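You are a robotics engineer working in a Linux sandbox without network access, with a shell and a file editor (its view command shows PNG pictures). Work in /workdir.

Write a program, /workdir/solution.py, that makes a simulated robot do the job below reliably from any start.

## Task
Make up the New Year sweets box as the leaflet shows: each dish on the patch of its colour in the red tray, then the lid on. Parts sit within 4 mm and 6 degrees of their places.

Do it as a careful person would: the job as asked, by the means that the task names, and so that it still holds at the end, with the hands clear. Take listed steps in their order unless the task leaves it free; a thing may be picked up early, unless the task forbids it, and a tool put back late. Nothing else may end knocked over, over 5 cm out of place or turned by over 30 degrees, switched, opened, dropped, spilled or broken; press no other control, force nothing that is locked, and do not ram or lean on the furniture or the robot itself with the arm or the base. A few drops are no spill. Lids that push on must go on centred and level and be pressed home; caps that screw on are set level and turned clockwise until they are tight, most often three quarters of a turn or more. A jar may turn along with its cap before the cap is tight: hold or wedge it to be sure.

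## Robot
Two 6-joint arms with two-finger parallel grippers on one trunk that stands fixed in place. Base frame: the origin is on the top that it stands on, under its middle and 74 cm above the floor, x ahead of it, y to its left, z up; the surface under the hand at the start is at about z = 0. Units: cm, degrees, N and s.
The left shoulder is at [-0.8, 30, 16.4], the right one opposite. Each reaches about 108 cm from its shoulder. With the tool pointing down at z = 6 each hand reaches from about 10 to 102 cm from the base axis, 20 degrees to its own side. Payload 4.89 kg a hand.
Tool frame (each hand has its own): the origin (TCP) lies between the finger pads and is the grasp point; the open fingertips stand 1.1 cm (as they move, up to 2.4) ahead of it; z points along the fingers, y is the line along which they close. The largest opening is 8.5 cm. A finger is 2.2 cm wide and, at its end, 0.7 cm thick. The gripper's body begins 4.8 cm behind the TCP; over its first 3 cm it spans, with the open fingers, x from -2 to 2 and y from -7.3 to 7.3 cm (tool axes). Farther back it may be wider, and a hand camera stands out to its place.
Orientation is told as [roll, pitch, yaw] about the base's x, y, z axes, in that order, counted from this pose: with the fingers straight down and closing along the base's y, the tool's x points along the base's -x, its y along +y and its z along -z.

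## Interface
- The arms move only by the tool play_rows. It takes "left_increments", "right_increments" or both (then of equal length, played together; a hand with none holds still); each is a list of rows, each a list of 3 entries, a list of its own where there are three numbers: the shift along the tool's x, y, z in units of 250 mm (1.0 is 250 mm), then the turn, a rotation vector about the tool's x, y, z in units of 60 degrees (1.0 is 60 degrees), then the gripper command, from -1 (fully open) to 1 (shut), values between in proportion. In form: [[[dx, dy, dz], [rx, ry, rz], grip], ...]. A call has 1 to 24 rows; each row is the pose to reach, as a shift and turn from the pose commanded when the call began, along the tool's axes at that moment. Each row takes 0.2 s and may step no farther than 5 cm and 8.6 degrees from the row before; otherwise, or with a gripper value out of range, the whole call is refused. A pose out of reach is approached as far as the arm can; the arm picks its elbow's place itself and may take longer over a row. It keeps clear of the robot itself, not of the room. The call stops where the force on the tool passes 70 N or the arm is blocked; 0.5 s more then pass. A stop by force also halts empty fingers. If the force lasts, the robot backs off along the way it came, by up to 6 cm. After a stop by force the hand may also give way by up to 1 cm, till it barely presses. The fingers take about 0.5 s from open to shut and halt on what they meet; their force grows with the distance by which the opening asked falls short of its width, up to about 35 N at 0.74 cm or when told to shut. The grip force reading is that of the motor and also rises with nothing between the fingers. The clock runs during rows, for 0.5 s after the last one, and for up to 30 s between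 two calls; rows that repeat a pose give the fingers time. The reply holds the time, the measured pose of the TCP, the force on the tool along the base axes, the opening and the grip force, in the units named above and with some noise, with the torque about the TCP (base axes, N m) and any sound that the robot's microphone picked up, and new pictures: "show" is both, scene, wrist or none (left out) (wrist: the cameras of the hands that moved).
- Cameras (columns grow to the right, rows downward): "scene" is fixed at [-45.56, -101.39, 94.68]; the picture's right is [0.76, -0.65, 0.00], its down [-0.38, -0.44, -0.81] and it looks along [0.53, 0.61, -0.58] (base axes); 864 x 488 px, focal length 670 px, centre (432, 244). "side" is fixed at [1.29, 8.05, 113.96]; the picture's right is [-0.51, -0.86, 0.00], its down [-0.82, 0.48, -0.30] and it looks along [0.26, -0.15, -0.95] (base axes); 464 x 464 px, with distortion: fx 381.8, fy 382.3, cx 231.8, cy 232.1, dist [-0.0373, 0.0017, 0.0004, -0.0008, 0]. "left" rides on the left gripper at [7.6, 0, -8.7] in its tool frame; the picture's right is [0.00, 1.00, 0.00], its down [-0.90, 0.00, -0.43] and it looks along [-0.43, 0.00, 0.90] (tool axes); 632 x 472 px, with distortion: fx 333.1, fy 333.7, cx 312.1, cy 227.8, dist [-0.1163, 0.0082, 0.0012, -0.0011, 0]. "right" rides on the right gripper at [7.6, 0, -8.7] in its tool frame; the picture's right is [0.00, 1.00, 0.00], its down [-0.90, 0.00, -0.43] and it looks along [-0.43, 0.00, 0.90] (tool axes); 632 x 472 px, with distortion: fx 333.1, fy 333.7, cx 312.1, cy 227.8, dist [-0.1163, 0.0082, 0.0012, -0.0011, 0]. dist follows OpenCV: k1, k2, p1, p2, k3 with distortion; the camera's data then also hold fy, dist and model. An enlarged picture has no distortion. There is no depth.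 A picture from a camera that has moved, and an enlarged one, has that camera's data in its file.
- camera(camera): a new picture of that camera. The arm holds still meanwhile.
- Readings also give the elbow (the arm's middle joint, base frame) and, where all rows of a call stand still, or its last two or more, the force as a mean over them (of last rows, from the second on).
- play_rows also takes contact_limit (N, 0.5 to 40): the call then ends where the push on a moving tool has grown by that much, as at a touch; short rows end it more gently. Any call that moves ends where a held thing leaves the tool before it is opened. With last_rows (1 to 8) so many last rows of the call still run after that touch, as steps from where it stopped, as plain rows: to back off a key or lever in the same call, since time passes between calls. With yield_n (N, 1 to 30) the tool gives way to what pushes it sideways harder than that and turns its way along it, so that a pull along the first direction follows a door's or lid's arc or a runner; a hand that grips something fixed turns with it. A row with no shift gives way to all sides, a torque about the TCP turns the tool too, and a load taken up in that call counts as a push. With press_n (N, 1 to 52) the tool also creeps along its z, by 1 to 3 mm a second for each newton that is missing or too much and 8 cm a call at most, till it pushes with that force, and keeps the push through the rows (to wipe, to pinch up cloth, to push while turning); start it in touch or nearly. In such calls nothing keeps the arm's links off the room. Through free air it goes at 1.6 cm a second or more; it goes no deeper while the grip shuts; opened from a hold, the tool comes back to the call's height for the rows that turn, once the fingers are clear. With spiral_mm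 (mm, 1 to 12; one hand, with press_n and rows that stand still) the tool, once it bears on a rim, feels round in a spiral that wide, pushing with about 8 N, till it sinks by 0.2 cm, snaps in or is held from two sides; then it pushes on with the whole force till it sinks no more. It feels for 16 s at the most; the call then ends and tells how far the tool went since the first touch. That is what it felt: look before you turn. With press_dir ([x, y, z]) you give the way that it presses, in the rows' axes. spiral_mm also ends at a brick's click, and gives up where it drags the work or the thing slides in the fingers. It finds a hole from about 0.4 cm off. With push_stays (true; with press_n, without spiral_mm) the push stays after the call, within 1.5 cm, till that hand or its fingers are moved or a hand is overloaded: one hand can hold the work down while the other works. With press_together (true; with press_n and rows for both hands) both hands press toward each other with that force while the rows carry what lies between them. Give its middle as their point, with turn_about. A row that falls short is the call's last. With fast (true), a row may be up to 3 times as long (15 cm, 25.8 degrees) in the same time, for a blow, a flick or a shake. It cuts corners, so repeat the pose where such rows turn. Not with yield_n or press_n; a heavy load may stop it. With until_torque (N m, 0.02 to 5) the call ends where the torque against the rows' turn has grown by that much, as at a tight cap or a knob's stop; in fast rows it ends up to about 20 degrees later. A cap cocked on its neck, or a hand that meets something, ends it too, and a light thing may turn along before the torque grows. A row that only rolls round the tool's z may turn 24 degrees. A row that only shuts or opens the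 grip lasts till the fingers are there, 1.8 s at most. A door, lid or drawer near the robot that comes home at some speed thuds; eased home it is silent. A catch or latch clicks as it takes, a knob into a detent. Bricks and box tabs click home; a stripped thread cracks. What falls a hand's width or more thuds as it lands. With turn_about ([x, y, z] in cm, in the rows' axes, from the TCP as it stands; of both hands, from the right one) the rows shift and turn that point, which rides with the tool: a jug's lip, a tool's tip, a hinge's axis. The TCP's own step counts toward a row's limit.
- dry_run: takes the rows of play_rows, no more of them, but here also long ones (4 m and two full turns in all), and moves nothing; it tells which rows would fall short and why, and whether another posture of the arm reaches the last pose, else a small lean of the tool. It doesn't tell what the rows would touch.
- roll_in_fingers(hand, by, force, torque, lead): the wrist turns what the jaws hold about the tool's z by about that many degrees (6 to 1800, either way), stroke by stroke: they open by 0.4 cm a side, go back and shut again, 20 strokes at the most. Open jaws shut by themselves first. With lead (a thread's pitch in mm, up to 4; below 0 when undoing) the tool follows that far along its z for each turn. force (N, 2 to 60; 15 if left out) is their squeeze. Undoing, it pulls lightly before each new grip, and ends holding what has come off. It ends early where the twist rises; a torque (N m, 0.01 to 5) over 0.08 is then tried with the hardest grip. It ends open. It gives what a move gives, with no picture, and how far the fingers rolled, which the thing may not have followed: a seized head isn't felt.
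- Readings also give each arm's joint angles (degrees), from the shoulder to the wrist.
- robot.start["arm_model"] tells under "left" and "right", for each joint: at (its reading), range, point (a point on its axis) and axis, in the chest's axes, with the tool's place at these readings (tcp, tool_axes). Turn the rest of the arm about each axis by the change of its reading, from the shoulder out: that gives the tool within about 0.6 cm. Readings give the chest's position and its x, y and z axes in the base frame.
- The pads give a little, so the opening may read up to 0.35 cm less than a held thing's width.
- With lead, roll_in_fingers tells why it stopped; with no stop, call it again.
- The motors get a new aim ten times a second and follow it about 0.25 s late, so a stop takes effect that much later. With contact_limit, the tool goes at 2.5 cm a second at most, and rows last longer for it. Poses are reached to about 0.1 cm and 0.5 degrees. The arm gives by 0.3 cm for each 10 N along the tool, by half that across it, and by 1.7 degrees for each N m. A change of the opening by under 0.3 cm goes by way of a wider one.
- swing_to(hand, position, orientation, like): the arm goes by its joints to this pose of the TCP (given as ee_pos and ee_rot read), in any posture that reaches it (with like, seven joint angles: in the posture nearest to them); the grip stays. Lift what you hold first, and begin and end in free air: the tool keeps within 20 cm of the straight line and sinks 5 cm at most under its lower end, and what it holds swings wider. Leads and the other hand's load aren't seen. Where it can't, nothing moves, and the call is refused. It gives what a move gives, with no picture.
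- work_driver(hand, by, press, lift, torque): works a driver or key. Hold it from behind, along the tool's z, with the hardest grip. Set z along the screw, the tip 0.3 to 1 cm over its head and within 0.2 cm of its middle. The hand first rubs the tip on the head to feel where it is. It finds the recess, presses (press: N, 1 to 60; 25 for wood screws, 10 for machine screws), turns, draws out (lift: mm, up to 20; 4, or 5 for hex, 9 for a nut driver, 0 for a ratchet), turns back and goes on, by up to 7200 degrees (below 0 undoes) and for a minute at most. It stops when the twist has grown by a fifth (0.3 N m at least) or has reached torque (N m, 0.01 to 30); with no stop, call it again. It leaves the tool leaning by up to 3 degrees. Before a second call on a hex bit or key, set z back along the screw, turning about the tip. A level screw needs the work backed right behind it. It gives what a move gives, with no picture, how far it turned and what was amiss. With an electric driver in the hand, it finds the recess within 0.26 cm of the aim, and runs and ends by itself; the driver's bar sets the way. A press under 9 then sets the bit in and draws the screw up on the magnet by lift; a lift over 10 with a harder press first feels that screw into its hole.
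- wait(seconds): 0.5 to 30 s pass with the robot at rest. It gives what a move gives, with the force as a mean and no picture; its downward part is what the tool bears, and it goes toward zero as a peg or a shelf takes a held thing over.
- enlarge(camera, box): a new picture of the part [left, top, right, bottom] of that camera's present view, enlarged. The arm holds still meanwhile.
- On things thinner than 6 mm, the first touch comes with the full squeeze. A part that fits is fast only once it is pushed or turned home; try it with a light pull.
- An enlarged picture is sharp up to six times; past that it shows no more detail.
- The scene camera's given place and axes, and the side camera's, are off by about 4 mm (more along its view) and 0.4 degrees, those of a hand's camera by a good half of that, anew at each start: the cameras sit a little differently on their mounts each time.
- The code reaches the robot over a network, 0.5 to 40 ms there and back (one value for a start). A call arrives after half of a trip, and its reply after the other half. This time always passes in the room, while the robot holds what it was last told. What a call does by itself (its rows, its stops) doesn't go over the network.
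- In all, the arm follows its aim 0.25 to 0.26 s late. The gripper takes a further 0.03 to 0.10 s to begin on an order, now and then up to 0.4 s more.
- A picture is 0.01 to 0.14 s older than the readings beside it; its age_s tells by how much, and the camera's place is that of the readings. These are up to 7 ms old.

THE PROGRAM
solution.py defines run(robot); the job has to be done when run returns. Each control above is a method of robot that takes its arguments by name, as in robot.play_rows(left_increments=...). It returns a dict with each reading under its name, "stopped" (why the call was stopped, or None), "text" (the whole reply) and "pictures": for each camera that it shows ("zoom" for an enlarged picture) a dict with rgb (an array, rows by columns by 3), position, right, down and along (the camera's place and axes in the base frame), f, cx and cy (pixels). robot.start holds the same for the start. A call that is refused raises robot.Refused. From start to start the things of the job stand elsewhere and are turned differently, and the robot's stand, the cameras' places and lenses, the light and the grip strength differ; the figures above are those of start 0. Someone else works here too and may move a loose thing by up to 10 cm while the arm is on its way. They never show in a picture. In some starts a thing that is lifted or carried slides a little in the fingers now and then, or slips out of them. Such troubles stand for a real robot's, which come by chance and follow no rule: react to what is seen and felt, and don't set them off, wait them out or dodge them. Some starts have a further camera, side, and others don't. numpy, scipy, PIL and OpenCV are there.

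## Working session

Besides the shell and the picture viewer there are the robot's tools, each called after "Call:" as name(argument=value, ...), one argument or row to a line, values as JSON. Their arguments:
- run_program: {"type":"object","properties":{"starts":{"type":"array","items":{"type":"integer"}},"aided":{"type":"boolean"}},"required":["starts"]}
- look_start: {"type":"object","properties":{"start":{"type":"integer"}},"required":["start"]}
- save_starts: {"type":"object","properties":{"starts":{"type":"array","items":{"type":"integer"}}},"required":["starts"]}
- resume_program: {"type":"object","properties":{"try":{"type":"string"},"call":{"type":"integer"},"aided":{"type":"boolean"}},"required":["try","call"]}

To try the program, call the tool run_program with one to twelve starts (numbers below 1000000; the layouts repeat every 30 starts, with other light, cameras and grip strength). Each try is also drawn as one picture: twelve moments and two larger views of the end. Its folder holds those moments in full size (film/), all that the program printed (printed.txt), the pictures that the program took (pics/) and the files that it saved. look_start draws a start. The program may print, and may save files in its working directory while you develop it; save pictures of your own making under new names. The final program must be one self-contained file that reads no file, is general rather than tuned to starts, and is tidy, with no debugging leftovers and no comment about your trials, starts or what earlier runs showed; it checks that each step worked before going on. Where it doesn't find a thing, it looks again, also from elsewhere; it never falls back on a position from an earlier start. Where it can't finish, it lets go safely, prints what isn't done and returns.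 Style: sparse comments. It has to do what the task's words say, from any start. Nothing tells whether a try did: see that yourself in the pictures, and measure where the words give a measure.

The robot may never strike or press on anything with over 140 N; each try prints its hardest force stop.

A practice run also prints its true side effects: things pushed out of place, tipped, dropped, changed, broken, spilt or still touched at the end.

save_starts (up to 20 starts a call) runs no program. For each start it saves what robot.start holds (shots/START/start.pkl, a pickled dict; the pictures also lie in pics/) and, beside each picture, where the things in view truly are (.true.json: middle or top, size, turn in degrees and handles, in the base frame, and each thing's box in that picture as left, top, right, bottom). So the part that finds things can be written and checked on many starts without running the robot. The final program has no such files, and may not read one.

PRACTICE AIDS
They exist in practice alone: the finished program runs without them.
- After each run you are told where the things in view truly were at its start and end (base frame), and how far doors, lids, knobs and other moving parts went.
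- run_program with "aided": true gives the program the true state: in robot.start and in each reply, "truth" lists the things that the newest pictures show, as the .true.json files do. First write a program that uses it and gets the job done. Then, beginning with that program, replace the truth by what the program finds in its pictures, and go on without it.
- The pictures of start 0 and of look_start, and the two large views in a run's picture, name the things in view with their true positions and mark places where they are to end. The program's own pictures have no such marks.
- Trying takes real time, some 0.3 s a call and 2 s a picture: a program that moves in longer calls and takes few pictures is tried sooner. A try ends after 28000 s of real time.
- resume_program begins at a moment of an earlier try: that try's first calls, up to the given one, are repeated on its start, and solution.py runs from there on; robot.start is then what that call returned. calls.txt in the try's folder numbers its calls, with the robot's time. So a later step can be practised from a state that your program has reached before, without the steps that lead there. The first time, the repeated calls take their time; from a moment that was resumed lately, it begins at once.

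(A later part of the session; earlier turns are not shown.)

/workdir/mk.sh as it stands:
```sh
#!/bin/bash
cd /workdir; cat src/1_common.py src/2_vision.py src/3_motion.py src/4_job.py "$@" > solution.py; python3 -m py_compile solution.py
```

```bash
cd /workdir && sed -n 420,490p src/2_vision.py && cat src/3_motion.py
```

```text
    attitudes = {"lid": [], "centre": [(0, 45), (0, 70), (0, 90)]}.get(name, [(0, 90), (126, 90), (-126, 90)])
    for place, attitude in itertools.product(blobs(name, view, 3.5) + [0, 0, 3.5], attitudes):
        x, y, z = view.eye - place
        if np.hypot(x, y) > 0.5 * z:
            facing_eye = shift(*place) @ turn("z", np.degrees(np.arctan2(y, x)))
            starts.append(facing_eye @ turn("zy", attitude) @ shift(z=-DISH_H / 2))
    return starts


def find(name, view, things, closely=False):
    """A thing's pose and its merit, if it is to be seen; closely, also a part that lies askew."""
    spin = name not in ROUND

    def fit_upright(start):
        pose = search(name, [view], upright(name, start, things), [1, 1, 0, 0, 0, 15 * spin])
        if colour_scores(name, view, pose[None], 0.1)[0] < 0.3:
            return pose, 0.0
        return refine(name, view, pose, [1, 1, 0, 0, 0, 10 * spin], things)

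    def fit_freely(start, reach=0.0, count=600):
        if reach:
            start = search(name, [view], start, reach * np.array([1, 1, 0.8, 14, 14, 12 * spin]), count)
        return refine(name, view, start, [1, 1, 0.6, 5, 5, 10 * spin], things)

    def best(fits):
        return max(fits, key=lambda fit: fit[1], default=(None, 0.0))

    known = [things[name]] if name in things else []
    pose, merit = best(map(fit_upright, known + seeds(name, view)))
    if closely:
        fits = [fit_freely(pose)] if merit else []
        fits += [fit_freely(T, 1.0) for T in known + [pose] * bool(merit) if propped(name, T, things)]
        if max(merit, best(fits)[1]) < 2:
            fits += [fit_freely(T, 3.0, 2400) for T in askew_starts(name, view)]
        free, free_merit = best(fit for fit in fits if propped(name, fit[0], things) or not askew(name, fit[0], things))
        if free_merit > max(0.6, 1.15 * merit) and askew(name, free, things):
            return free, free_merit
        if free_merit > 1 > merit:
            pose, merit = fit_upright(free)
    return (pose, merit) if merit > 1 else (None, 0.0)


def fit_held(name, view, guess, things):
    """The pose of a part in the fingers, which close along its x axis; None if it is not there."""
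    spin = name in PETALS
    starts = guess, search(name, [view], guess, [0.2, 1.5, 1.2, 15, 2, 15 * spin], 600)
    fits = [refine(name, view, start, [0.08, 0.6, 0.5, 1.5, 0.6, 5 * spin], things) for start in starts]
    pose, merit = fits[1] if fits[1][1] > 1.25 * fits[0][1] else fits[0]
    return pose if merit > 0.3 else None


def find_leaflet(views):
    pose = search("leaflet", views, shift(48), [14, 26, 0, 0, 0, 14], 2400)
    return pose, sum(colour_scores("leaflet", view, pose[None], 0.2)[0] for view in views)


def table_corner(view):
    """How far ahead and to the left the table is seen to reach; walls may stand beyond."""
    grid = np.stack(np.meshgrid(np.arange(0, 90.0), np.arange(-60, 90.0), 0, indexing="ij"), -1)[:, :, 0]
    wood = (sample(view.like("wood", 2), view.project(grid)) > 0.4).astype(np.uint8)
    wood = cv2.morphologyEx(wood, cv2.MORPH_OPEN, np.ones((7, 7), np.uint8))
    return grid[wood > 0][:, :2].max(0, initial=-99)


# ---------------------------------------------------------------- clearance

UPPER_ARM, FOREARM, SIDE_OFFSET, WRIST_LINK, WRIST_TO_TCP = 42.5, 39.2, 13.4, 10.0, 24.2
RADII = dict.fromkeys(PETALS, 4.3) | {"centre": CENTRE_R, "lid": LID_R, "tray": TRAY_R - 1}
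WAYPOINTS = np.array([(x, y) for x in range(14, 47, 8) for y in range(-48, 49, 8)])


def hand_balls(gap):
    """Balls (x, y, z, radius) that cover the hand and its camera, in the tool frame."""
    y, tip = gap / 2, tip_reach(gap)
    finger = np.array([(-0.6, y + 0.35, tip - 0.45, 0.5), (0.6, y + 0.35, tip - 0.45, 0.5),
                       (0, y + 0.5, tip - 2.1, 1.15), (0, y + 1.0, tip - 4.0, 1.5),
                       (0, 3.3 + gap / 4, -5.8, 2.0)])
    body = [(0, 0, -7.5, 3.2), (0, 0, -11, 4), (0, 0, -15, 4), (0, 0, -19.5, 4.3),
            (7.6, 0, -9.6, 2.4), (5, 0, -13, 2)]
    return np.vstack([finger, finger * [1, -1, 1, 1], body])


def part_balls(name, pose):
    heights = (0.3, 2.0, 3.5)
    points = np.vstack([outline(name, z, step=1.5, inward=0.3)[0] for z in heights])
    return np.c_[apply(pose, points), np.full(len(points), 0.3)]


def to_mast(points):
    """Distance to the camera mast that stands on the base frame's origin."""
    x, y, z = np.moveaxis(points, -1, 0)
    plate = to_solid(np.abs(x + 1.7) - 9.5, np.abs(y) - 3.0, np.abs(z - 9.5) - 1.7)
    foot = to_solid(np.hypot(x, y) - 4.8, z - 8.0)
    pole = to_segment(points, np.array([0, 0, 10.0]), np.array([-20, 0, 90.0])) - 4.5
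    return np.minimum.reduce([plate, foot, pole]) - 0.5


class Links:
    """Where an arm's links are, elbow up, for a stack of tool poses."""

    def __init__(self, arm, poses):
        shoulder, axis = arm.shoulder, poses[:, :3, 2]
        self.wrist = poses[:, :3, 3] - WRIST_TO_TCP * axis
        v = self.wrist - shoulder
        radius = np.maximum(np.hypot(v[:, 0], v[:, 1]), SIDE_OFFSET)
        heading = np.arctan2(v[:, 1], v[:, 0]) + arm.side * np.arcsin(SIDE_OFFSET / radius)
        ahead = np.stack([np.cos(heading), np.sin(heading), 0 * heading], 1)
        inward = arm.side * np.cross(ahead, [0, 0, 1])
        link = arm.side * np.cross(inward, axis)
        link /= np.linalg.norm(link, axis=1, keepdims=True)
        v = v - WRIST_LINK * link
        along = (v * ahead).sum(1)
        self.span = np.hypot(along, v[:, 2])
        bend = (UPPER_ARM ** 2 + self.span ** 2 - FOREARM ** 2) / (2 * UPPER_ARM * self.span)
        rise = (np.arctan2(v[:, 2], along) + np.arccos(np.clip(bend, -1, 1)))[:, None]
        elbow = shoulder + UPPER_ARM * (np.cos(rise) * ahead + np.sin(rise) * [0, 0, 1])
        knee = self.wrist - WRIST_LINK * link
        self.forearm = elbow, knee - SIDE_OFFSET * inward
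        self.housing = shoulder + 0 * inward, shoulder + 15.8 * inward
        self.upper_arm = shoulder + 13.8 * inward, elbow + 13.8 * inward
        joints = [self.wrist, knee, knee - 7 * inward, self.forearm[1], elbow, elbow + 7 * inward,
                  self.upper_arm[1]]
        tubes = [a + t * (b - a) for a, b in (self.forearm, self.upper_arm) for t in np.arange(1, 6) / 6]
        self.balls = np.stack(joints + tubes, 1)
        self.radii = np.r_[np.full(len(joints), 5.8), np.full(len(tubes), 5.0)]
        self.heading = np.degrees(heading)
        front = -poses[:, :3, 0]
        self.spin = np.degrees(np.arctan2((np.cross(front, link) * axis).sum(1), (front * link).sum(1)))


def exposure(places, things, radius):
    """For the way between each two places: a cost for how long a load hangs over other things."""
    ways = places[:, None, None] + (places - places[:, None])[:, :, None] * np.linspace(0, 1, 24)[:, None]
    over = sum((np.linalg.norm(ways - pose[:2, 3], axis=-1) < RADII[name] + radius) * (2 if name == "tray" else 5)
               for name, pose in things.items() if name in RADII)
    return np.mean(over, axis=-1) * cdist(places, places)


def cheapest(costs):
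    """The nodes on the cheapest way from node 0 to node 1, if there is one."""
    remaining = np.where(np.arange(len(costs)) == 1, 0, np.inf)
    for _ in range(6):
        remaining = np.minimum(remaining, (costs + remaining).min(1))
    way = [0] if np.isfinite(remaining[0]) else []
    while way and way[-1] != 1:
        way.append((costs[way[-1]] + remaining).argmin())
    return way


# ---------------------------------------------------------------- arms

class Arm:
    def __init__(self, robot, readings, name):
        self.robot, self.readings, self.name = robot, readings, name
        self.side = 1 if name == "left" else -1
        first_joint = robot.start["arm_model"][name]["point"][0]
        self.shoulder = np.add(readings["chest position"], first_joint)
        self.rest = shift(36, 27 * self.side, 58) @ DOWN
        self.opening = FULL_GAP
        self.mount = np.zeros(6)
        self.other = None
        self.holds = None
        self.held_at = None

    @property
    def pose(self):
        position, angles = self.readings[self.name + "_ee_pos"], self.readings[self.name + "_ee_rot"]
        return shift(*position) @ turn("xyz", angles) @ DOWN

    @property
    def gap(self):
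        return self.readings[self.name + "_finger_gap"]

    @property
    def load(self):
        """The pose of what the hand holds."""
        return self.pose @ self.held_at

    def tool_for(self, load):
        return load @ np.linalg.inv(self.held_at)

    def extent(self):
        """How far ahead and to the left the room is known to be free, as the arm is there."""
        joints = np.vstack([Links(self, self.pose[None]).balls[0], self.shoulder + [0, 3, 0]])
        return joints[:, :2].max(0) + 5.2

    def look(self):
        picture = self.robot.camera(camera=self.name)["pictures"][self.name]
        return View(self.name, picture, self.pose, self.gap, self.mount)

    def rows(self, poses):
        back = np.linalg.inv(self.pose)
        grip = 1 - 2 * self.opening / FULL_GAP
        rows, last = [], np.zeros(3)
        for step in back @ np.array(poses):
            short = Rotation.from_matrix(step[:3, :3]).as_rotvec(degrees=True)
            last = short * (1 - 360 / np.linalg.norm(short)) if np.linalg.norm(short - last) > 180 else short
            rows.append([(step[:3, 3] / 25).tolist(), (last / 60).tolist(), grip])
        return {self.name + "_increments": rows}

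    def play(self, poses, **options):
        """Runs the poses; tells why the call stopped, if it did."""
        reply = self.robot.play_rows(**self.rows(poses), **options)
        self.readings.update(reply)
        if self.holds and self.gap < 1.5:
            raise Failed(f"the {self.holds} part has slipped from the fingers")
        return reply["stopped"]

    def grip(self, opening):
        if abs(opening - self.opening) > 0.01:
            self.opening = opening
            self.play([self.pose] * 2)

    def between(self, start, goal, fractions):
        """Poses on the straight way, turning the way that the last joint allows."""
        fractions = np.asarray(fractions, float)
        ends = np.array([start, goal])
        axes = np.cross([0, 0, -1], ends[:, :3, 2])
        sines = np.maximum(np.linalg.norm(axes, axis=1, keepdims=True), 1e-9)
        leans = axes / sines * np.arcsin(np.minimum(sines, 1))
        upright = Rotation.from_rotvec(-leans).as_matrix() @ ends[:, :3, :3]
        yaws = np.degrees(np.arctan2(-upright[:, 1, 0], -upright[:, 0, 0]))
        links = Links(self, ends)
        rough = links.heading + links.spin
        yaws = rough + wrap(yaws - rough)

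        def mix(pair):
            return pair[0] + np.multiply.outer(fractions, pair[1] - pair[0])

        rotations = Rotation.from_rotvec(mix(leans)) * Rotation.from_euler("z", mix(yaws), degrees=True)
        poses = np.tile(np.eye(4), (len(fractions), 1, 1))
        poses[:, :3, :3] = rotations.as_matrix() @ DOWN[:3, :3]
        poses[:, :3, 3] = mix(ends[:, :3, 3])
        return poses

    def effort(self, start, goal):
        """Length of a leg, in rows at a calm pace."""
        poses = self.between(start, goal, np.linspace(0, 1, 4))
        angle = sum(apart(a, b)[1] for a, b in zip(poses, poses[1:]))
        return max(apart(start, goal)[0] / 2.8, angle / 5.0)

    def sample(self, stops, density):
        legs = [self.between(a, b, np.linspace(0, 1, 2 + int(density * self.effort(a, b)))[1:])
                for a, b in zip(stops, stops[1:])]
        return np.concatenate(legs)

    def glide(self, goal, least=3, **options):
        """Goes straight to the goal, easing in and out; tells why it stopped, if it did."""
        start = self.pose
        effort = self.effort(start, goal)
        calls = int(effort / 23) + 1
        t = np.linspace(0, 1, max(least, int(effort / calls) + 1) + 1)[1:]
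        for call in range(calls):
            poses = self.between(start, goal, (call + t * t * (3 - 2 * t)) / calls)
            stopped = self.play(poses, **options)
            if stopped:
                return stopped
            if apart(self.pose, poses[-1])[0] > 0.8:
                return "out of reach"
        return None

    def move(self, goal, least=3, **options):
        stopped = self.glide(goal, least, **options)
        if stopped:
            raise Failed(f"the {self.name} arm stopped: {stopped}")

    def settle(self, goal, within):
        """Goes to the goal and corrects what is left over."""
        self.move(goal)
        for _ in range(2):
            if apart(self.pose, goal)[0] > within:
                self.move(shift(*(goal - self.pose)[:3, 3]) @ self.pose)

    def feel(self, goal, limit):
        """Goes slowly to the goal; tells whether something was touched on the way."""
        start = self.pose
        count = int(np.clip(apart(start, goal)[0] / 0.3, 3, 24))
        return bool(self.play(self.between(start, goal, np.linspace(0, 1, count + 1)[1:]), contact_limit=limit))

    def press(self, force, step=(0, 0, 0)):
        """Presses downward and, if a step is given, slides on by it."""
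        start = self.pose
        t = np.r_[0, 0, 0, np.linspace(0, 1, int(np.clip(np.linalg.norm(step) * 2, 2, 20))), 1]
        poses = [shift(*np.multiply(step, k * k * (3 - 2 * k))) @ start for k in t]
        self.play(poses, press_n=force, press_dir=(-start[2, :3]).tolist())

    def ease_down(self, force):
        """Presses along the tool, giving way to the sides, till the hand sinks no more."""
        for _ in range(4):
            start = self.pose
            self.play([start] * 8, press_n=force, yield_n=1)
            if self.pose[2, 3] > start[2, 3] - 0.1:
                return

    def spiral(self):
        """Presses lightly and feels round for a way down."""
        self.play([self.pose] * 4, press_n=6, spiral_mm=4)

    def reaches(self, stops):
        poses = self.sample([self.pose] + list(stops), 0.2)
        if len(poses) > 24:
            poses = poses[np.linspace(0, len(poses) - 1, 24).round().astype(int)]
        try:
            return "fall short" not in self.robot.dry_run(**self.rows(poses))["text"]
        except self.robot.Refused:
            return False

    def clearance(self, poses, things, gap=None, load=None, other=None):
        """Room to spare at each pose, towards the things, the robot and the joints' ends."""
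        poses = np.asarray(poses)
        links = Links(self, poses)
        hand = hand_balls(self.gap if gap is None else gap)
        balls = hand if load is None else np.vstack([hand, load])
        points = np.einsum("nij,kj->nki", poses[:, :3, :3], balls[:, :3]) + poses[:, None, :3, 3]
        own = [to_segment(points, self.shoulder * [1, 1, 0], self.shoulder + [0, 0, 2]) - 7.6,
               to_segment(points, *(end[:, None] for end in links.housing)) - 6.4,
               to_segment(points, *(end[:, None] for end in links.upper_arm)) - 6.4]
        own = np.min(own, axis=0) - balls[:, 3] - np.where(np.arange(len(balls)) < len(hand), 2.4, 0.3)
        table = points[:, :len(hand), 2] - hand[:, 3]

        points = np.concatenate([points, links.balls], 1)
        radii = np.r_[balls[:, 3], links.radii]
        other = (self.other.rest if other is None else other)[None]
        parked = Links(self.other, other)
        column = self.other.shoulder[None] * [1, 1, 0], self.other.shoulder[None] + [0, 0, 2]
        hanging = parked.wrist, other[:, :3, 3]
        room = [to_mast(points)] + [to_thing(name, pose, points) for name, pose in things.items()]
        room += [to_segment(points, a[0], b[0]) - 9.0
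                 for a, b in (column, parked.housing, parked.upper_arm, parked.forearm, hanging)]
        room = np.min(room, axis=0) - radii
        joints = [(links.span - 15.8) * 0.7, 80.5 - links.span, (171 - np.abs(links.spin)) / 4]
        return np.min([own.min(1), table.min(1), room.min(1)] + joints, axis=0)

    def routes(self, goal, things, level, load=None):
        """Clear ways to the goal that keep at the level or above, and a load off other things."""
        def room(poses):
            return self.clearance(poses, things, load=load, other=self.other.pose)

        ends = np.array([self.pose, goal])
        if room(ends)[1] < -0.3:
            return
        places = np.vstack([ends[:, :2, 3], WAYPOINTS])
        turns = self.between(*ends, [0, 1, 0.5])
        heights = level + np.array([0, 4, 12, 24])
        grid = np.array([(p, t, z) for p in range(len(places)) for t in range(3) for z in range(4)
                         if z != 1 or p < 2])
        place, turned, height = np.vstack([(0, 0, 0), (1, 1, 0), grid]).T
        nodes = turns[turned]
        nodes[2:, :3, 3] = np.c_[places[place], heights[height]][2:]
        spare = room(nodes)
        keep = (spare > 0.15) | (np.arange(len(nodes)) < 2)
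        nodes, spare, place, turned = nodes[keep], spare[keep], place[keep], turned[keep]

        points, angles = nodes[:, :3, 3], np.array([0, 0.3, 0.15])[turned] * apart(*ends)[1]
        costs = cdist(*[np.c_[points, angles]] * 2) + 8 + 3 * np.maximum(0, 1.5 - spare)
        if load is not None:
            offsets = apply(turns, [self.held_at[:3, 3]])[:, 0, :2] - turns[:, :2, 3]
            costs += 2 * (points[:, 2] - level).clip(0)
            costs += exposure(places + offsets.mean(0), things, RADII[self.holds])[np.ix_(place, place)]
        for k in (0, 1):
            if points[k, 2] < level - 0.3:
                aside = (place != k) | (turned != k)
                costs[k, aside] = costs[aside, k] = np.inf

        for _ in range(150):
            way = cheapest(costs)
            if not way:
                return
            legs = list(zip(way, way[1:]))
            for a, b in legs:
                poses = self.sample(nodes[[a, b]], 1.5)
                far = cdist(poses[:, :3, 3], points[:2]).min(1) > 7
                need = min(0.6, spare[a] - 0.15, spare[b] - 0.15)
                if (room(poses) < np.where(far, max(need, 0.0), need)).any():
                    costs[a, b] = np.inf
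            if np.isfinite(costs[way[:-1], way[1:]]).all():
                yield [nodes[b] for a, b in legs if max(apart(nodes[a], nodes[b])) > 0.05]
                costs[max(legs, key=lambda leg: costs[leg])] = np.inf

    def travel(self, goal, things, level=12.0, then=()):
        """Goes to the goal if it and the poses after it are in reach; tells whether it went."""
        load = part_balls(self.holds, self.held_at) if self.holds else None
        for stops in itertools.islice(self.routes(goal, things, level, load), 3):
            if self.reaches((stops or [goal]) + list(then)):
                for stop in stops:
                    self.move(stop)
                return True
        return False
```

```bash
cd /workdir && cat src/4_job.py
```

```text
# ---------------------------------------------------------------- the job

HOVER, ROOM, CARRY, LOW, GATE = 7.5, 0.35, 5.7, 3.4, 7.5
TRIES = 14
# Places to look from, for the left hand: x, y, z, pitch, yaw.
STATIONS = ([(38, 31, 34, 0, 0), (34, 12, 34, 0, 0), (26, 12, 32, 30, 0), (36, 33, 32, 35, 0)],
            [(44, 40, 34, 0, 20), (50, 26, 36, 0, 0), (20, 12, 32, 30, 40), (32, 24, 32, 30, -40)])
# Looks at the tray: distance, yaw.
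SIGHTS = ([(36, 0), (22, -70), (22, 0), (22, 70)], [(30, 40), (24, 110), (30, -40), (24, -110)],
          [(40, 20), (26, -20), (26, 90), (26, -90)])


def width_of(name):
    return 5.6 if name in PETALS else 2 * (CENTRE_R if name == "centre" else KNOB_R)


def approach_gap(name):
    return width_of(name) + (2.4 if name == "lid" else 1.6)


def grips_of(name):
    """Tool poses, in a part's frame, that take hold of it."""
    if name in PETALS:
        return np.array([shift(0.05, 0, 3.87) @ turn("z", yaw) @ DOWN for yaw in (90, -90)])
    height = 4.7 if name == "centre" else 7.6
    return np.array([shift(z=height) @ turn("z", yaw) @ DOWN for yaw in range(90, 450, 15)])


def top_of(name, pose):
    """Where to touch a part from above."""
    if name == "lid" or tilt_of(pose) < 15:
        return apply(pose, [0.3 * (name in PETALS), 0, KNOB_Z if name == "lid" else DISH_H])
    rim = apply(pose, outline(name, DISH_H / (1 + on_side(pose)))[0])
    return rim[rim[:, 2] > rim[:, 2].max() - 0.7].mean(0)


def attitudes(leans, headings=range(0, 360, 30)):
    """Tool orientations and how far each is from the plain upright one."""
    poses, costs = [], []
    for lean in leans:
        for towards in np.radians(headings if lean else [0]):
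            tipped = twist([0, 0, 0, -lean * np.sin(towards), lean * np.cos(towards), 0])
            for yaw in range(-150, 180, 30):
                poses.append(tipped @ turn("z", yaw) @ DOWN)
                costs.append(lean + abs(yaw) / 5)
    return np.array(poses), np.array(costs)


def lowest_tip(attitude):
    """The point of the shut fingers that touches down first, in the tool frame."""
    corners = np.array([(x, y, tip_reach(0)) for x in (-1.0, 1.0) for y in (-0.6, 0.6)])
    heights = apply(attitude, corners)[:, 2]
    return corners[heights < heights.min() + 0.1].mean(0)


class Job:
    def __init__(self, robot):
        readings = dict(robot.start)
        self.arms = [Arm(robot, readings, name) for name in ("left", "right")]
        self.arms[0].other, self.arms[1].other = self.arms[1], self.arms[0]
        self.things = {"corner": shift(*np.max([arm.extent() for arm in self.arms], axis=0))}
        self.seen_from = {}
        self.done = set()

    def without(self, name):
        return {key: pose for key, pose in self.things.items() if key != name}

    def seat(self, name, like):
        """Where a part belongs; a round one keeps the turn that it has."""
        seat = self.things["tray"] @ cell_of(name)
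        return seat if name in PETALS else shift(*seat[:3, 3]) @ turn("z", yaw_of(like))

    def seated(self, name):
        pose = self.things[name]
        distance, angle = apart(pose, self.seat(name, pose))
        return distance < (1.0 if name == "lid" else 0.36) and angle < 4.5 and not askew(name, pose, self.things)

    # ------------------------------------------------------------ getting about

    def park(self, arm):
        if apart(arm.pose, arm.rest)[0] > 2 and not arm.travel(arm.rest, self.things):
            raise Failed(f"the {arm.name} arm finds no way back")

    def go(self, arm, goal, level=12.0, then=()):
        """Takes the hand and its load to the goal, if there is a way."""
        self.park(arm.other)
        return arm.travel(goal, self.without(arm.holds), level, then)

    def arms_for(self, name):
        """Both arms, the handier one for a thing first."""
        y = self.things[name][1, 3] if name in self.things else 0
        return sorted(self.arms, key=lambda arm: -arm.side * y - 8 * (apart(arm.pose, arm.rest)[0] > 2))

    # ------------------------------------------------------------ looking

    def follow_tray(self, view):
        """Keeps up with the tray, which slides when it is pushed; tells whether the view shows it."""
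        pose, merit = None, 0
        if "tray" in self.things:
            pose, merit = refine("tray", view, self.things["tray"], [0.3, 0.3, 0, 0, 0, 0.7], self.things)
        if merit < 1:
            pose, merit = find("tray", view, self.things)
        if pose is not None:
            self.things = with_tray_at(pose, self.things)
        return pose is not None

    def note(self, view, target=None, names=ORDER):
        """Brings the things that a view shows up to date; tells how well it shows the target."""
        found = self.follow_tray(view) and target == "tray"
        for name in names:
            pose, merit = find(name, view, self.things, closely=name == target)
            if pose is None:
                continue
            known, distance = self.things.get(name), np.linalg.norm(pose[:3, 3] - view.eye)
            if known is not None and name in ROUND:
                pose = turned_like(pose, known)
            closer = name not in self.done and distance < self.seen_from.get(name, np.inf) + 3
            if name == target or known is None or closer or apart(known, pose)[0] > 1.5:
                self.things[name], self.seen_from[name] = pose, distance
            if name == target:
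                found = merit
        return found

    def tour(self, arms):
        """Views from a round of places high over the table."""
        for stations, arm in itertools.product(STATIONS, arms):
            for x, y, z, pitch, yaw in stations:
                goal = shift(x, y * arm.side, z) @ turn("yz", (pitch, yaw * arm.side)) @ DOWN
                if self.go(arm, goal, level=32.0):
                    yield arm.look()

    def survey(self):
        """Finds the tray, the parts, the leaflet and the table's far corner; returns the views."""
        views = []
        for view in self.tour(self.arms):
            views.append(view)
            self.note(view)
            self.things["corner"] = shift(*np.maximum(self.things["corner"][:2, 3], table_corner(view)))
            if len(views) >= 7:
                leaflet, score = find_leaflet(views)
                if score > 0.8:
                    self.things["leaflet"] = leaflet
                if self.things.keys() >= {"tray", "leaflet", *ORDER}:
                    break
        for name in ("tray", "leaflet"):
            if name not in self.things:
                raise Failed(f"the {name} was not found")
        return views

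    def calibrate(self, views):
        """Finds how the hands' cameras sit, and just where the tray is, from several sides."""
        for sights in SIGHTS:
            for arm in self.arms_for("tray"):
                for distance, yaw in sights:
                    aim = CAMERA_AT + distance * CAMERA_RAY
                    goal = shift(*self.things["tray"][:3, 3]) @ turn("z", yaw * arm.side) @ DOWN @ shift(*-aim)
                    if self.go(arm, goal):
                        views.append(arm.look())
                        self.note(views[-1])
            fits = [(view, find("tray", view, self.things)[0]) for view in views]
            views = [view for view, pose in fits if pose is not None and apart(pose, self.things["tray"])[0] < 1.5]
            if all(sum(view.hand == arm.name for view in views) >= 4 for arm in self.arms):
                mounts, tray, merit = fit_mounts(views, self.things["tray"])
                if merit > 0.35:
                    self.things["tray"] = tray
                    for arm in self.arms:
                        arm.mount = mounts[arm.name]
                    return
        raise Failed("the tray could not be measured")

    def viewpoints(self, arm, name, distance, poses, costs):
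        """Tool poses with a clear sight of the thing, the plainest first, each from another side."""
        ray = CAMERA_AT + np.outer(np.linspace(0.2, 1, 9) * distance, CAMERA_RAY)
        poses = shift(*self.things[name][:3, 3] + [0, 0, 2.0]) @ poses @ shift(*-ray[-1])
        sight = np.c_[ray, np.linspace(1, 4.5, 9)][:-3]
        room = arm.clearance(poses, self.without(name), load=sight)
        chosen = []
        for i in np.argsort(costs):
            if room[i] > 0.8 and all(apart(poses[i], pose)[1] > 55 for pose in chosen):
                chosen.append(poses[i])
        return chosen

    def views_of(self, name):
        """Views of a thing from above, by either hand."""
        for arm in self.arms_for(name):
            near, far = (self.viewpoints(arm, name, distance + 6 * (name == "tray"), *attitudes((0, 15, 30, 45)))
                         for distance in (24, 36))
            for goal in near[:1] + far[:1] + near[1:3]:
                if self.go(arm, goal):
                    yield arm.look()

    def views_round(self, name):
        """Slanted views of a thing from all round."""
        for heading in range(-150, 180, 60):
            for arm in self.arms_for(name):
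                if any(self.go(arm, goal) for goal in self.viewpoints(arm, name, 26, *attitudes([45], [heading]))[:2]):
                    yield arm.look()
                    break

    def inspect(self, name):
        """Has a close look at a part, if need be from all round; searches the table if it has gone."""
        for search_first in (name not in self.things, True):
            if search_first and not any(self.note(view, name) for view in self.tour(self.arms_for(name))):
                break
            best, most = None, 0
            for view in itertools.chain(itertools.islice(self.views_of(name), 4), self.views_round(name)):
                merit = self.note(view, name)
                if merit > most:
                    best, most = self.things[name], merit
                if merit > (2.5 if askew(name, self.things[name], self.things) else 0):
                    break
            if most:
                self.things[name] = best
                if self.seen_from[name] > 32 and not on_side(best):
                    any(self.note(view, name) for view in itertools.islice(self.views_of(name), 1))
                return
        self.things.pop(name, None)
        raise Failed(f"the {name} part was not found")

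    def confirm(self, arm, name, within):
        """Looks again; returns the part's pose if it is still about where it was."""
        before = self.things[name]
        if not self.note(arm.look(), name):
            self.inspect(name)
            raise Failed(f"the {name} part was not where it had been seen")
        distance, angle = apart(before, self.things[name])
        if distance > within or angle > 8 * within:
            raise Failed(f"the {name} part lies otherwise than it had been seen")
        return self.things[name]

    def review(self):
        """Looks the tray and its dishes over, unless the lid is in the way; one out of place counts as not done."""
        if "lid" in self.things and apart(self.things["lid"], self.things["tray"])[0] < LID_R + PETAL_OUT:
            return
        for view in itertools.chain(self.views_of("tray"), self.tour(self.arms)):
            if self.note(view, "tray"):
                break
        else:
            raise Failed("the tray was not found")
        for name in sorted(self.done):
            if not self.note(view, name, [name]) or not self.seated(name):
                self.done.remove(name)
                self.inspect(name)
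                if self.seated(name):
                    self.done.add(name)

    # ------------------------------------------------------------ planning

    def grip_room(self, arm, name, pose):
        """For each grip on a part lying so: the room where it is taken and where it is set down."""
        others = self.without(name)
        taken, seat = pose @ grips_of(name), self.seat(name, pose) @ grips_of(name)
        room = [arm.clearance(taken @ shift(z=-z), others, approach_gap(name)) for z in (0, 3, HOVER)]
        loose = {key: at for key, at in others.items() if key not in self.done and key != "tray"}
        room += [arm.clearance(shift(z=z) @ seat, loose, width_of(name) + 0.8) for z in (0, HOVER)]
        return np.min(room, axis=0)

    def grip_plans(self, name):
        """The hands and grips that have room, the best first."""
        plans, pose = [], self.things[name]
        for rank, arm in enumerate(self.arms_for(name)):
            for grip, room in zip(grips_of(name), self.grip_room(arm, name, pose)):
                turned = sum(abs(yaw_of(T @ grip @ DOWN)) for T in (pose, self.seat(name, pose)))
                if room > ROOM * (not askew(name, pose, self.things)):
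                    plans.append((turned / 180 + rank - min(room, 2.0), arm, grip))
        return [plan[1:] for plan in sorted(plans, key=lambda plan: plan[0])]

    def slide_goals(self, name):
        """Shifts after which the part lies level or can be gripped, the best first."""
        pose, others = self.things[name], self.without(name)
        if tilt_of(pose) > 3:
            downhill = pose[:3, 2] * [1, 1, 0] / np.hypot(*pose[:2, 2])
            sunk = np.linalg.norm(apply(pose, [0, 0, DISH_H / 2])[:2] - self.things["tray"][:2, 3]) < 1.2
            if name == "centre" and sunk and tilt_of(pose) > 15:
                return [-3.0 * downhill]
            return [downhill * (0.8 if apart(pose, self.seat(name, pose))[0] < 1.8 else 3.5)]
        edge = part_balls(name, pose)[:, :3]

        def free(step):
            points = edge + step
            room = [to_thing(key, at, points) for key, at in others.items()] + [to_mast(points)]
            room += [np.linalg.norm((points - arm.shoulder)[:, :2], axis=1) - 7.8 for arm in self.arms]
            return np.min(room) - 0.3

        goals, need = [], min(1.0, free(0) - 0.1)
        for heading in np.radians(range(0, 360, 15)):
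            direction = np.array([np.cos(heading), np.sin(heading), 0])
            for length in range(2, 26, 2):
                x, y, _ = pose[:3, 3] + length * direction
                room = free(length * direction)
                if room < need or x < min(8, pose[0, 3]) or x > 56 or abs(y) > max(46, abs(pose[1, 3])):
                    break
                arm = self.arms[int(y < 0)]
                room = min(room, self.grip_room(arm, name, shift(*length * direction) @ pose).max())
                if room > ROOM + 0.5 and length > 3:
                    goals.append((length / 4 - min(room, 2.5), length * direction))
                    if room > 2.5:
                        break
        return [step for _, step in sorted(goals, key=lambda goal: goal[0])]

    def slide_plans(self, name):
        """Ways to draw a part along by its top: the hand, its pose at the touch, the shift."""
        others = self.without(name)
        top = top_of(name, self.things[name])
        poses, costs = attitudes((0, 15, 25, 35, 45, 55))
        poses = np.array([shift(*top) @ T @ shift(*-lowest_tip(T)) for T in poses])
        steps = self.slide_goals(name)[:8]
        for arm in self.arms_for(name):
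            ends = [arm.clearance(T, others, 0.0) for T in (poses, poses @ shift(z=-HOVER))]
            for step in steps:
                along = [arm.clearance(shift(*step * t) @ poses, others, 0.0) for t in (0.3, 0.6, 1)]
                room = np.min(ends + along, axis=0)
                for i in np.argsort(costs / 20 - np.minimum(room, 1.5) * 2)[:2]:
                    if room[i] > 0:
                        yield arm, poses[i], step

    # ------------------------------------------------------------ handling

    def slide(self, name):
        """Draws a part that cannot be gripped to where it can, or off what it leans on."""
        for arm, touch, step in itertools.islice(self.slide_plans(name), 12):
            arm.grip(0.0)
            if self.go(arm, touch @ shift(z=-HOVER), then=[touch, shift(*step) @ touch]):
                break
        else:
            self.inspect(name)
            raise Failed(f"no way to get at the {name} part")
        before = top_of(name, self.things[name])
        touch = shift(*top_of(name, self.confirm(arm, name, 1.2)) - before) @ touch
        slack = 0.6 + tilt_of(self.things[name]) / 40
        arm.move(shift(z=slack + 0.4) @ touch)
        try:
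            if not arm.feel(shift(z=-slack - 0.1) @ touch, 2.5) or abs(arm.pose[2, 3] - touch[2, 3]) > slack:
                raise Failed(f"the top of the {name} part was not felt")
            arm.press(4.0, step)
            self.things[name] = shift(*step) @ self.things[name]
        finally:
            arm.glide(shift(z=1.0) @ arm.pose)
            arm.glide(arm.pose @ shift(z=-HOVER))
        if not self.note(arm.look(), name):
            self.inspect(name)

    def pick(self, name):
        """Lifts the part; returns the arm that holds it, or None if no grip is to be had."""
        for arm, grip in self.grip_plans(name)[:6]:
            arm.grip(approach_gap(name))
            taken = self.things[name] @ grip
            if self.go(arm, taken @ shift(z=-HOVER), then=[taken]):
                break
        else:
            return None
        above = shift(z=grip[2, 3] - (KNOB_Z if name == "lid" else DISH_H) - tip_reach(arm.gap) - 0.6)
        arm.move(self.confirm(arm, name, 1.5) @ grip @ above)
        try:
            taken = self.confirm(arm, name, 0.6) @ grip
            if arm.clearance([taken], self.without(name))[0] < 0:
                raise Failed(f"no room for the fingers at the {name} part")
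            arm.settle(taken @ above, 0.15)
            if arm.feel(taken, 3.0) or apart(arm.pose, taken)[0] > 0.4:
                raise Failed(f"the fingers did not get round the {name} part")
            arm.grip(0.0)
            if abs(arm.gap - width_of(name)) > 0.45:
                raise Failed(f"the fingers did not close on the {name} part")
        except Failed:
            self.let_go(arm)
            raise
        arm.holds, arm.held_at = name, np.linalg.inv(grip if name in PETALS else grips_of(name)[0])
        return arm

    def stand_up(self, name):
        """Takes a dish that lies on its side by its top and its underside, and sets it on its foot."""
        pose = self.things[name]
        across = shift(*top_of(name, pose)) @ turn("z", np.degrees(np.arctan2(pose[1, 2], pose[0, 2])))
        for arm, lean, yaw in itertools.product(self.arms_for(name), (0, 30, -30), (90, -90)):
            taken = across @ turn("zx", (yaw, lean)) @ DOWN @ shift(z=-0.2)
            if arm.clearance([taken], self.without(name), DISH_H + 2.2)[0] > -0.2:
                arm.grip(DISH_H + 2.2)
                if self.go(arm, taken @ shift(z=-HOVER), then=[taken]):
                    break
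        else:
            self.inspect(name)
            raise Failed(f"no way to get at the {name} part")
        arm.settle(taken @ shift(z=-3), 0.15)
        arm.feel(taken, 3.0)
        arm.holds, arm.held_at = name, np.linalg.inv(arm.pose) @ pose
        arm.grip(0.0)
        arm.move(shift(z=1.2) @ arm.pose)
        self.recover(arm)

    def measure_hold(self, arm):
        """Checks that the part is still held and measures how; tells whether the tray has kept its place."""
        name, tray = arm.holds, self.things["tray"]
        if abs(arm.gap - width_of(name)) > 0.6:
            raise Failed(f"the {name} part has slipped in the fingers")
        view = arm.look()
        pose = fit_held(name, view, arm.load, self.things)
        if pose is not None:
            arm.held_at = np.linalg.inv(arm.pose) @ pose
        self.things[name] = arm.load
        self.follow_tray(view)
        distance, angle = apart(tray, self.things["tray"])
        return distance < 0.8 and angle < 5

    def let_go(self, arm):
        arm.holds = None
        if arm.gap > 1.5:
            arm.grip(min(FULL_GAP, arm.gap + 0.8))
        arm.glide(arm.pose @ shift(z=-HOVER))

    def over_seat(self, arm, z, out=0.0):
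        """The tool's pose with its load at a height over its place, or some way outside of it."""
        return arm.tool_for(at_height(self.seat(arm.holds, arm.load), z) @ shift(out))

    def carry(self, arm, name):
        """Brings the part over its place; a petal comes in low, from outside, where that side is free."""
        ways = [[(CARRY, 0)]]
        if name in PETALS and np.linalg.norm((arm.pose - self.over_seat(arm, 0))[:2, 3]) > GATE / 2:
            ways.insert(0, [(CARRY, GATE), (LOW, GATE), (LOW, 0)])
        for way in ways:
            first, *rest = (self.over_seat(arm, *stop) for stop in way)
            if rest and arm.clearance(arm.sample([first, rest[0], self.over_seat(arm, LOW, 3)], 3),
                                      self.without(name), load=part_balls(name, arm.held_at)).min() < 0.5:
                continue
            if self.go(arm, first, level=first[2, 3], then=rest + [self.over_seat(arm, FLOOR_Z)]):
                return all(self.measure_hold(arm) and not arm.feel(self.over_seat(arm, *stop), 4.0)
                           for stop in way[1:])
        raise Failed(f"no way to the tray with the {name} part")

    def insert(self, arm, name, grope):
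        """Lowers the part into its snug place and presses it home; tells whether it went down."""
        def height():
            return arm.load[2, 3]

        def bottom():
            """The fingers that hold the centre dish have to stay above the petals."""
            tips = arm.pose[2, 3] - height() - tip_reach(arm.gap)
            return FLOOR_Z + max(0.0, DISH_H + 0.08 - tips) * (name == "centre")

        if not self.measure_hold(arm):
            return False
        if height() > FLOOR_Z + DISH_H:
            arm.settle(self.over_seat(arm, height()), 0.1)
            if arm.feel(self.over_seat(arm, WALL_Z + 0.9), 3.0) or not self.measure_hold(arm):
                return False
        arm.settle(self.over_seat(arm, WALL_Z + 0.5), 0.06)
        arm.feel(self.over_seat(arm, bottom()), 3.0)
        if name != "centre":
            arm.ease_down(6.0)
            if grope and height() > WALL_Z - 0.4:
                arm.spiral()
            if name == "lid" and height() < WALL_Z - 0.4:
                arm.ease_down(14.0)
        if height() > bottom() + 0.2:
            self.measure_hold(arm)
        return height() < bottom() + 0.25

    def place(self, arm, name):
        arm.move(shift(z=1.2) @ arm.pose)
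        for attempt in range(4):
            self.measure_hold(arm)
            if self.carry(arm, name) and self.insert(arm, name, grope=attempt > 0):
                break
            arm.move(shift(z=max(0, CARRY - arm.load[2, 3])) @ arm.pose)
        else:
            raise Failed(f"the {name} part does not go down into its place")
        self.things[name] = at_height(arm.load, FLOOR_Z)
        self.let_go(arm)
        if not self.note(arm.look(), name):
            self.inspect(name)

    def put_down(self, arm):
        """Sets down what the hand still holds on the nearest free spot, upright or so that it tips upright."""
        name, axis = arm.holds, np.cross(arm.load[:3, 2], [0, 0, 1])
        righting = axis / (np.linalg.norm(axis) + 1e-9) * min(tilt_of(arm.load), 55)
        level = arm.load @ twist([0, 0, 0, *righting @ arm.load[:3, :3]])
        level = shift(z=-foot_of(name, level)[:, 2].min()) @ level
        steps = sorted(itertools.product(range(-24, 25, 3), repeat=2), key=np.linalg.norm)
        spots = [shift(*step) @ level for step in steps]
        spots = [arm.tool_for(T) for T in spots if 16 < T[0, 3] < 50 and abs(T[1, 3]) < 40]
        room = arm.clearance(spots, self.without(name), load=part_balls(name, arm.held_at))
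        free = [spot for spot, space in zip(spots, room) if space > 1.0]
        any(self.go(arm, shift(z=1.5) @ spot, level=spot[2, 3] + CARRY) for spot in free[:6])
        arm.feel(shift(z=-0.5 - arm.load[2, 3]) @ arm.pose, 3.0)

    def recover(self, arm):
        """Leaves the hand empty and the part at rest, and finds where that is."""
        name = arm.holds
        try:
            if arm.gap > 1.5:
                self.put_down(arm)
        except Failed as trouble:
            print(trouble)
            if arm.gap > 1.5:
                arm.feel(shift(z=-0.5 - arm.load[2, 3]) @ arm.pose, 3.0)
        finally:
            pose, others = arm.load, self.without(name)
            foot = apply(pose, outline(name, 0.0, 1.0, 0.5)[0])
            falls = [z for z in np.arange(0, pose[2, 3], 0.2)
                     if min(to_thing(key, at, foot - [0, 0, z]).min() for key, at in others.items()) < 0]
            self.things[name] = shift(z=-min(falls, default=pose[2, 3])) @ pose
            self.let_go(arm)
        self.inspect(name)
        self.review()

    def advance(self, name):
        """Does the next thing that the part needs."""
        if name not in self.things:
            self.inspect(name)
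        if on_side(self.things[name]):
            return self.stand_up(name)
        if name != "centre" or not self.seated(name):
            arm = self.pick(name)
            if arm is None:
                return self.slide(name)
            self.place(arm, name)
        if self.seated(name):
            self.done.add(name)
            if name == "centre":
                self.review()

    def work(self):
        for arm in self.arms:
            arm.move(at_height(arm.pose, max(35.0, arm.pose[2, 3])))
        self.calibrate(self.survey())
        tries = collections.Counter()
        while self.left() and tries[self.left()[0]] < TRIES:
            name = self.left()[0]
            tries[name] += 1 if name in self.things else 5
            try:
                for arm in self.arms:
                    if arm.holds:
                        self.recover(arm)
                self.advance(name)
            except Failed as trouble:
                print(trouble)

    def left(self):
        return [name for name in ORDER if name not in self.done]

    def finish(self):
        for arm in self.arms:
            if arm.holds:
                self.recover(arm)
        for arm in self.arms:
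            self.park(arm)


def run(robot):
    job = Job(robot)
    for step in (job.work, job.finish):
        try:
            step()
        except (Failed, robot.Refused) as trouble:
            print(trouble)
    print("Not done: " + ", ".join(job.left()) if job.left() else "The sweets box is made up.")
```

```bash
cd /workdir && cp -r src src_old4 && ./mk.sh && wc solution.py && tail -5 solution.py && cat src/dev.py && cat evs.sh ev.sh && df -h /workdir | tail -1 && ls runs | tail -40
```

```text
 1530  8933 71918 solution.py
        try:
            step()
        except (Failed, robot.Refused) as trouble:
            print(trouble)
    print("Not done: " + ", ".join(job.left()) if job.left() else "The sweets box is made up.")

import pickle as _pk, time as _tm, traceback as _tb
np.set_printoptions(precision=2,suppress=True,linewidth=200)
_TN={'purple':'purple petal dish','yellow':'yellow petal dish','pink':'pink petal dish','blue':'blue petal dish','green':'green petal dish','centre':'round centre dish','lid':'gift tray lid','tray':'round gift tray'}
def _err(n,P,truth):
    t=[t for t in truth or [] if t['name']==_TN[n]]
    if not t or P is None: return ''
    t=t[0]; c=P@[-0.085*(n in PETALS),0,{'lid':3.6,'tray':1.1}.get(n,1.9),1]
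    return ' ERR %s yaw %.1f tilt %.1f/%s'%(c[:3]-t['centre'],wrap(yaw_of(P)-t['yaw']-90*(n=='tray'))*(n not in ROUND),tilt_of(P),t['tilt'])
_LOG=[]; _TAG=['']; _JOB=[None]; _TR=[None]
def _look(self):
    r=self.robot.camera(camera=self.name); p=r['pictures'][self.name]
    v=View(self.name,p,self.pose,self.gap,self.mount); v.truth=_TR[0]=r.get('truth')
    st=[f.name for f in _tb.extract_stack()[:-1] if f.name[0]!='_']
    q={k:x for k,x in p.items() if k!='rgb'}
    _LOG.append(dict(pic=q,png=cv2.imencode('.png',p['rgb'][:,:,::-1])[1],arm=self.name,pose=self.pose,gap=self.gap,mount=self.mount.copy(),truth=v.truth,stack=st[-4:],holds=self.holds,held_at=self.held_at,part=_TAG[0],things=dict(_JOB[0].things),done=list(_JOB[0].done),t=self.readings['time_s']))
    print(f'  [{len(_LOG)-1}] t={self.readings["time_s"]:.0f} call {_N[0]} look',self.name,'/'.join(st[-3:]),np.round(self.pose[:3,3],1),'gap',self.gap)
    return v
Arm.look=_look
_note=Job.note
def _n(self,view,target=None,names=ORDER):
    ok=_note(self,view,target,names)
    if target and target!='tray':
        P=self.things.get(target) if ok else None
        if P is None: print('    target',target,'NOT SEEN')
        else: print('      saw',target,P[:3,3],'yaw %.1f tilt %.1f'%(yaw_of(P),tilt_of(P)),'ASKEW'*int(askew(target,P,self.things)),'m %.1f'%ok,'off seat %.2f %.1f'%apart(P,self.seat(target,P)),_err(target,P,view.truth))
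    return ok
Job.note=_n
_fh=fit_held; _G=[None]
def fit_held(n,v,g,th):
    P=_fh(n,v,g,th); _G[0]=g
    if P is None: print('    held',n,'NOT SEEN')
    return P
_mh=Job.measure_hold
def _m(self,arm):
    r=_mh(self,arm); n,P,g=arm.holds,arm.load,_G[0]
    S=self.seat(n,P); d=np.linalg.inv(S)@P; T=self.things['tray']
    print('      held',n,'change',(np.linalg.inv(g)@P)[:3,3],'%.1f'%apart(g,P)[1],'vs seat',d[:3,3],'yaw %.1f tilt %.1f'%(yaw_of(d),tilt_of(d)),'tray',T[:2,3],'%.1f'%yaw_of(T),_err(n,P,_TR[0]))
    return r
Job.measure_hold=_m
_ft=Job.follow_tray
def _f(self,view):
    a=self.things.get('tray'); ok=_ft(self,view)
    if ok and a is not None and (apart(a,self.things['tray'])[0]>0.35 or apart(a,self.things['tray'])[1]>1.5) and self.arms[0].mount.any(): print('    TRAY moved by %.2f %.1f'%apart(a,self.things['tray']),_err('tray',self.things['tray'],view.truth))
    return ok
Job.follow_tray=_f
_play=Arm.play
def _p(self,poses,**o):
    s=None
    try: s=_play(self,poses,**o)
    finally:
        e=apart(self.pose,poses[-1]); tx=self.readings['text']
        snd=[l for l in tx.split('\n') if 'sound' in l.lower() or 'heard' in l.lower()]
        s0=self.readings['stopped']
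        if s0 or e[0]>0.4 or snd or 'press_n' in o: print('    play' if not (s0 and 'contact_limit' in o) or snd else '      touch',self.name,'to',np.round(poses[-1][:3,3],2),'at',np.round(self.pose[:3,3],2),list(o),'F',self.readings[self.name+'_contact_force'],'M',self.readings[self.name+'_moment'],'gap',self.gap,(s0 or '')[:70],snd)
    return s
Arm.play=_p
_reach=Arm.reaches
def _r(self,stops):
    ok=_reach(self,stops)
    if not ok: print('    dry_run no',self.name,[np.round(s[:3,3],1).tolist() for s in stops])
    return ok
Arm.reaches=_r
_go=Job.go
def _g(self,arm,goal,*a,**k):
    ok=_go(self,arm,goal,*a,**k)
    if not ok: print('    no way',arm.name,goal[:3,3],'yaw %.0f lean %.0f'%(yaw_of(goal@DOWN),tilt_of(goal)))
    return ok
Job.go=_g
def _wrap(n):
    f=getattr(Job,n)
    def _g(self,*a,**k):
        _JOB[0]=self
        if n=='advance': _TAG[0]=a[0]
        else: print(n,[getattr(x,'name',x) for x in a if not isinstance(x,(np.ndarray,list))],'t=%.0f'%self.arms[0].readings['time_s'])
        r=f(self,*a,**k)
        if n=='calibrate': print('   tray',self.things['tray'][:2,3],_err('tray',self.things['tray'],_TR[0]),'leaflet',self.things['leaflet'][:2,3],'corner',self.things['corner'][:2,3],[a.mount for a in self.arms])
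        return r
    setattr(Job,n,_g)
for _k in ('insert','survey','inspect','calibrate','slide','pick','place','put_down','recover','advance','review','stand_up'): _wrap(_k)
_N=[0]
class _Count:
    def __init__(s,r): s._r=r; s.start=r.start; s.Refused=r.Refused
    def __getattr__(s,k):
        def f(**a):
            _N[0]+=1; return getattr(s._r,k)(**a)
        return f
_run=run
def run(robot):
    t0=_tm.time()
    try: _run(_Count(robot))
    finally:
        _pk.dump(_LOG,open('log.pkl','wb')); print('real %.0f s cpu %.0f s looks %d'%(_tm.time()-t0,_tm.process_time(),len(_LOG)))
#!/bin/bash
for d in "$@"; do echo "== $d"; ./ev.sh $d 170 | grep -v -e "press_n" -e '^insert' -e '^place' -e '^survey' -e '^calib' -e '^   tray' | grep -v -E '^    play.* \[\] F .*gap [0-9.]+  \[\]$' | tr '\n' '~' | sed -e "s/\['//g; s/'\]//g" -e 's/~pick /  P:/g; s/~slide /  S:/g; s/~inspect /  I:/g; s/~review \[\]/  R/g; s/~recover /  rec:/g; s/ t=/@/g' | tr '~' '\n'; done
#!/bin/bash
# events only; V=1 adds the measurements
if [ -n "$V" ]; then cut -c1-${2:-200} "$1"/printed.txt; else grep -v -e '^  \[' -e '^      ' "$1"/printed.txt | cut -c1-${2:-200}; fi
/dev/vda        252G  4.3G   77G   6% /
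013_start8
014_start1
015_start6
015_start8
016_start6
016_start8
017_start8
018_start22
018_start8
019_start22
020_start0
020_start1
020_start17
020_start2
020_start3
020_start8
021_start1
021_start17
021_start2
021_start8
022_start10
022_start11
022_start12
022_start3
022_start4
022_start5
022_start7
022_start9
023_start13
023_start14
023_start15
023_start16
023_start18
023_start6
024_start19
024_start20
024_start21
024_start22
024_start23
024_start24
```

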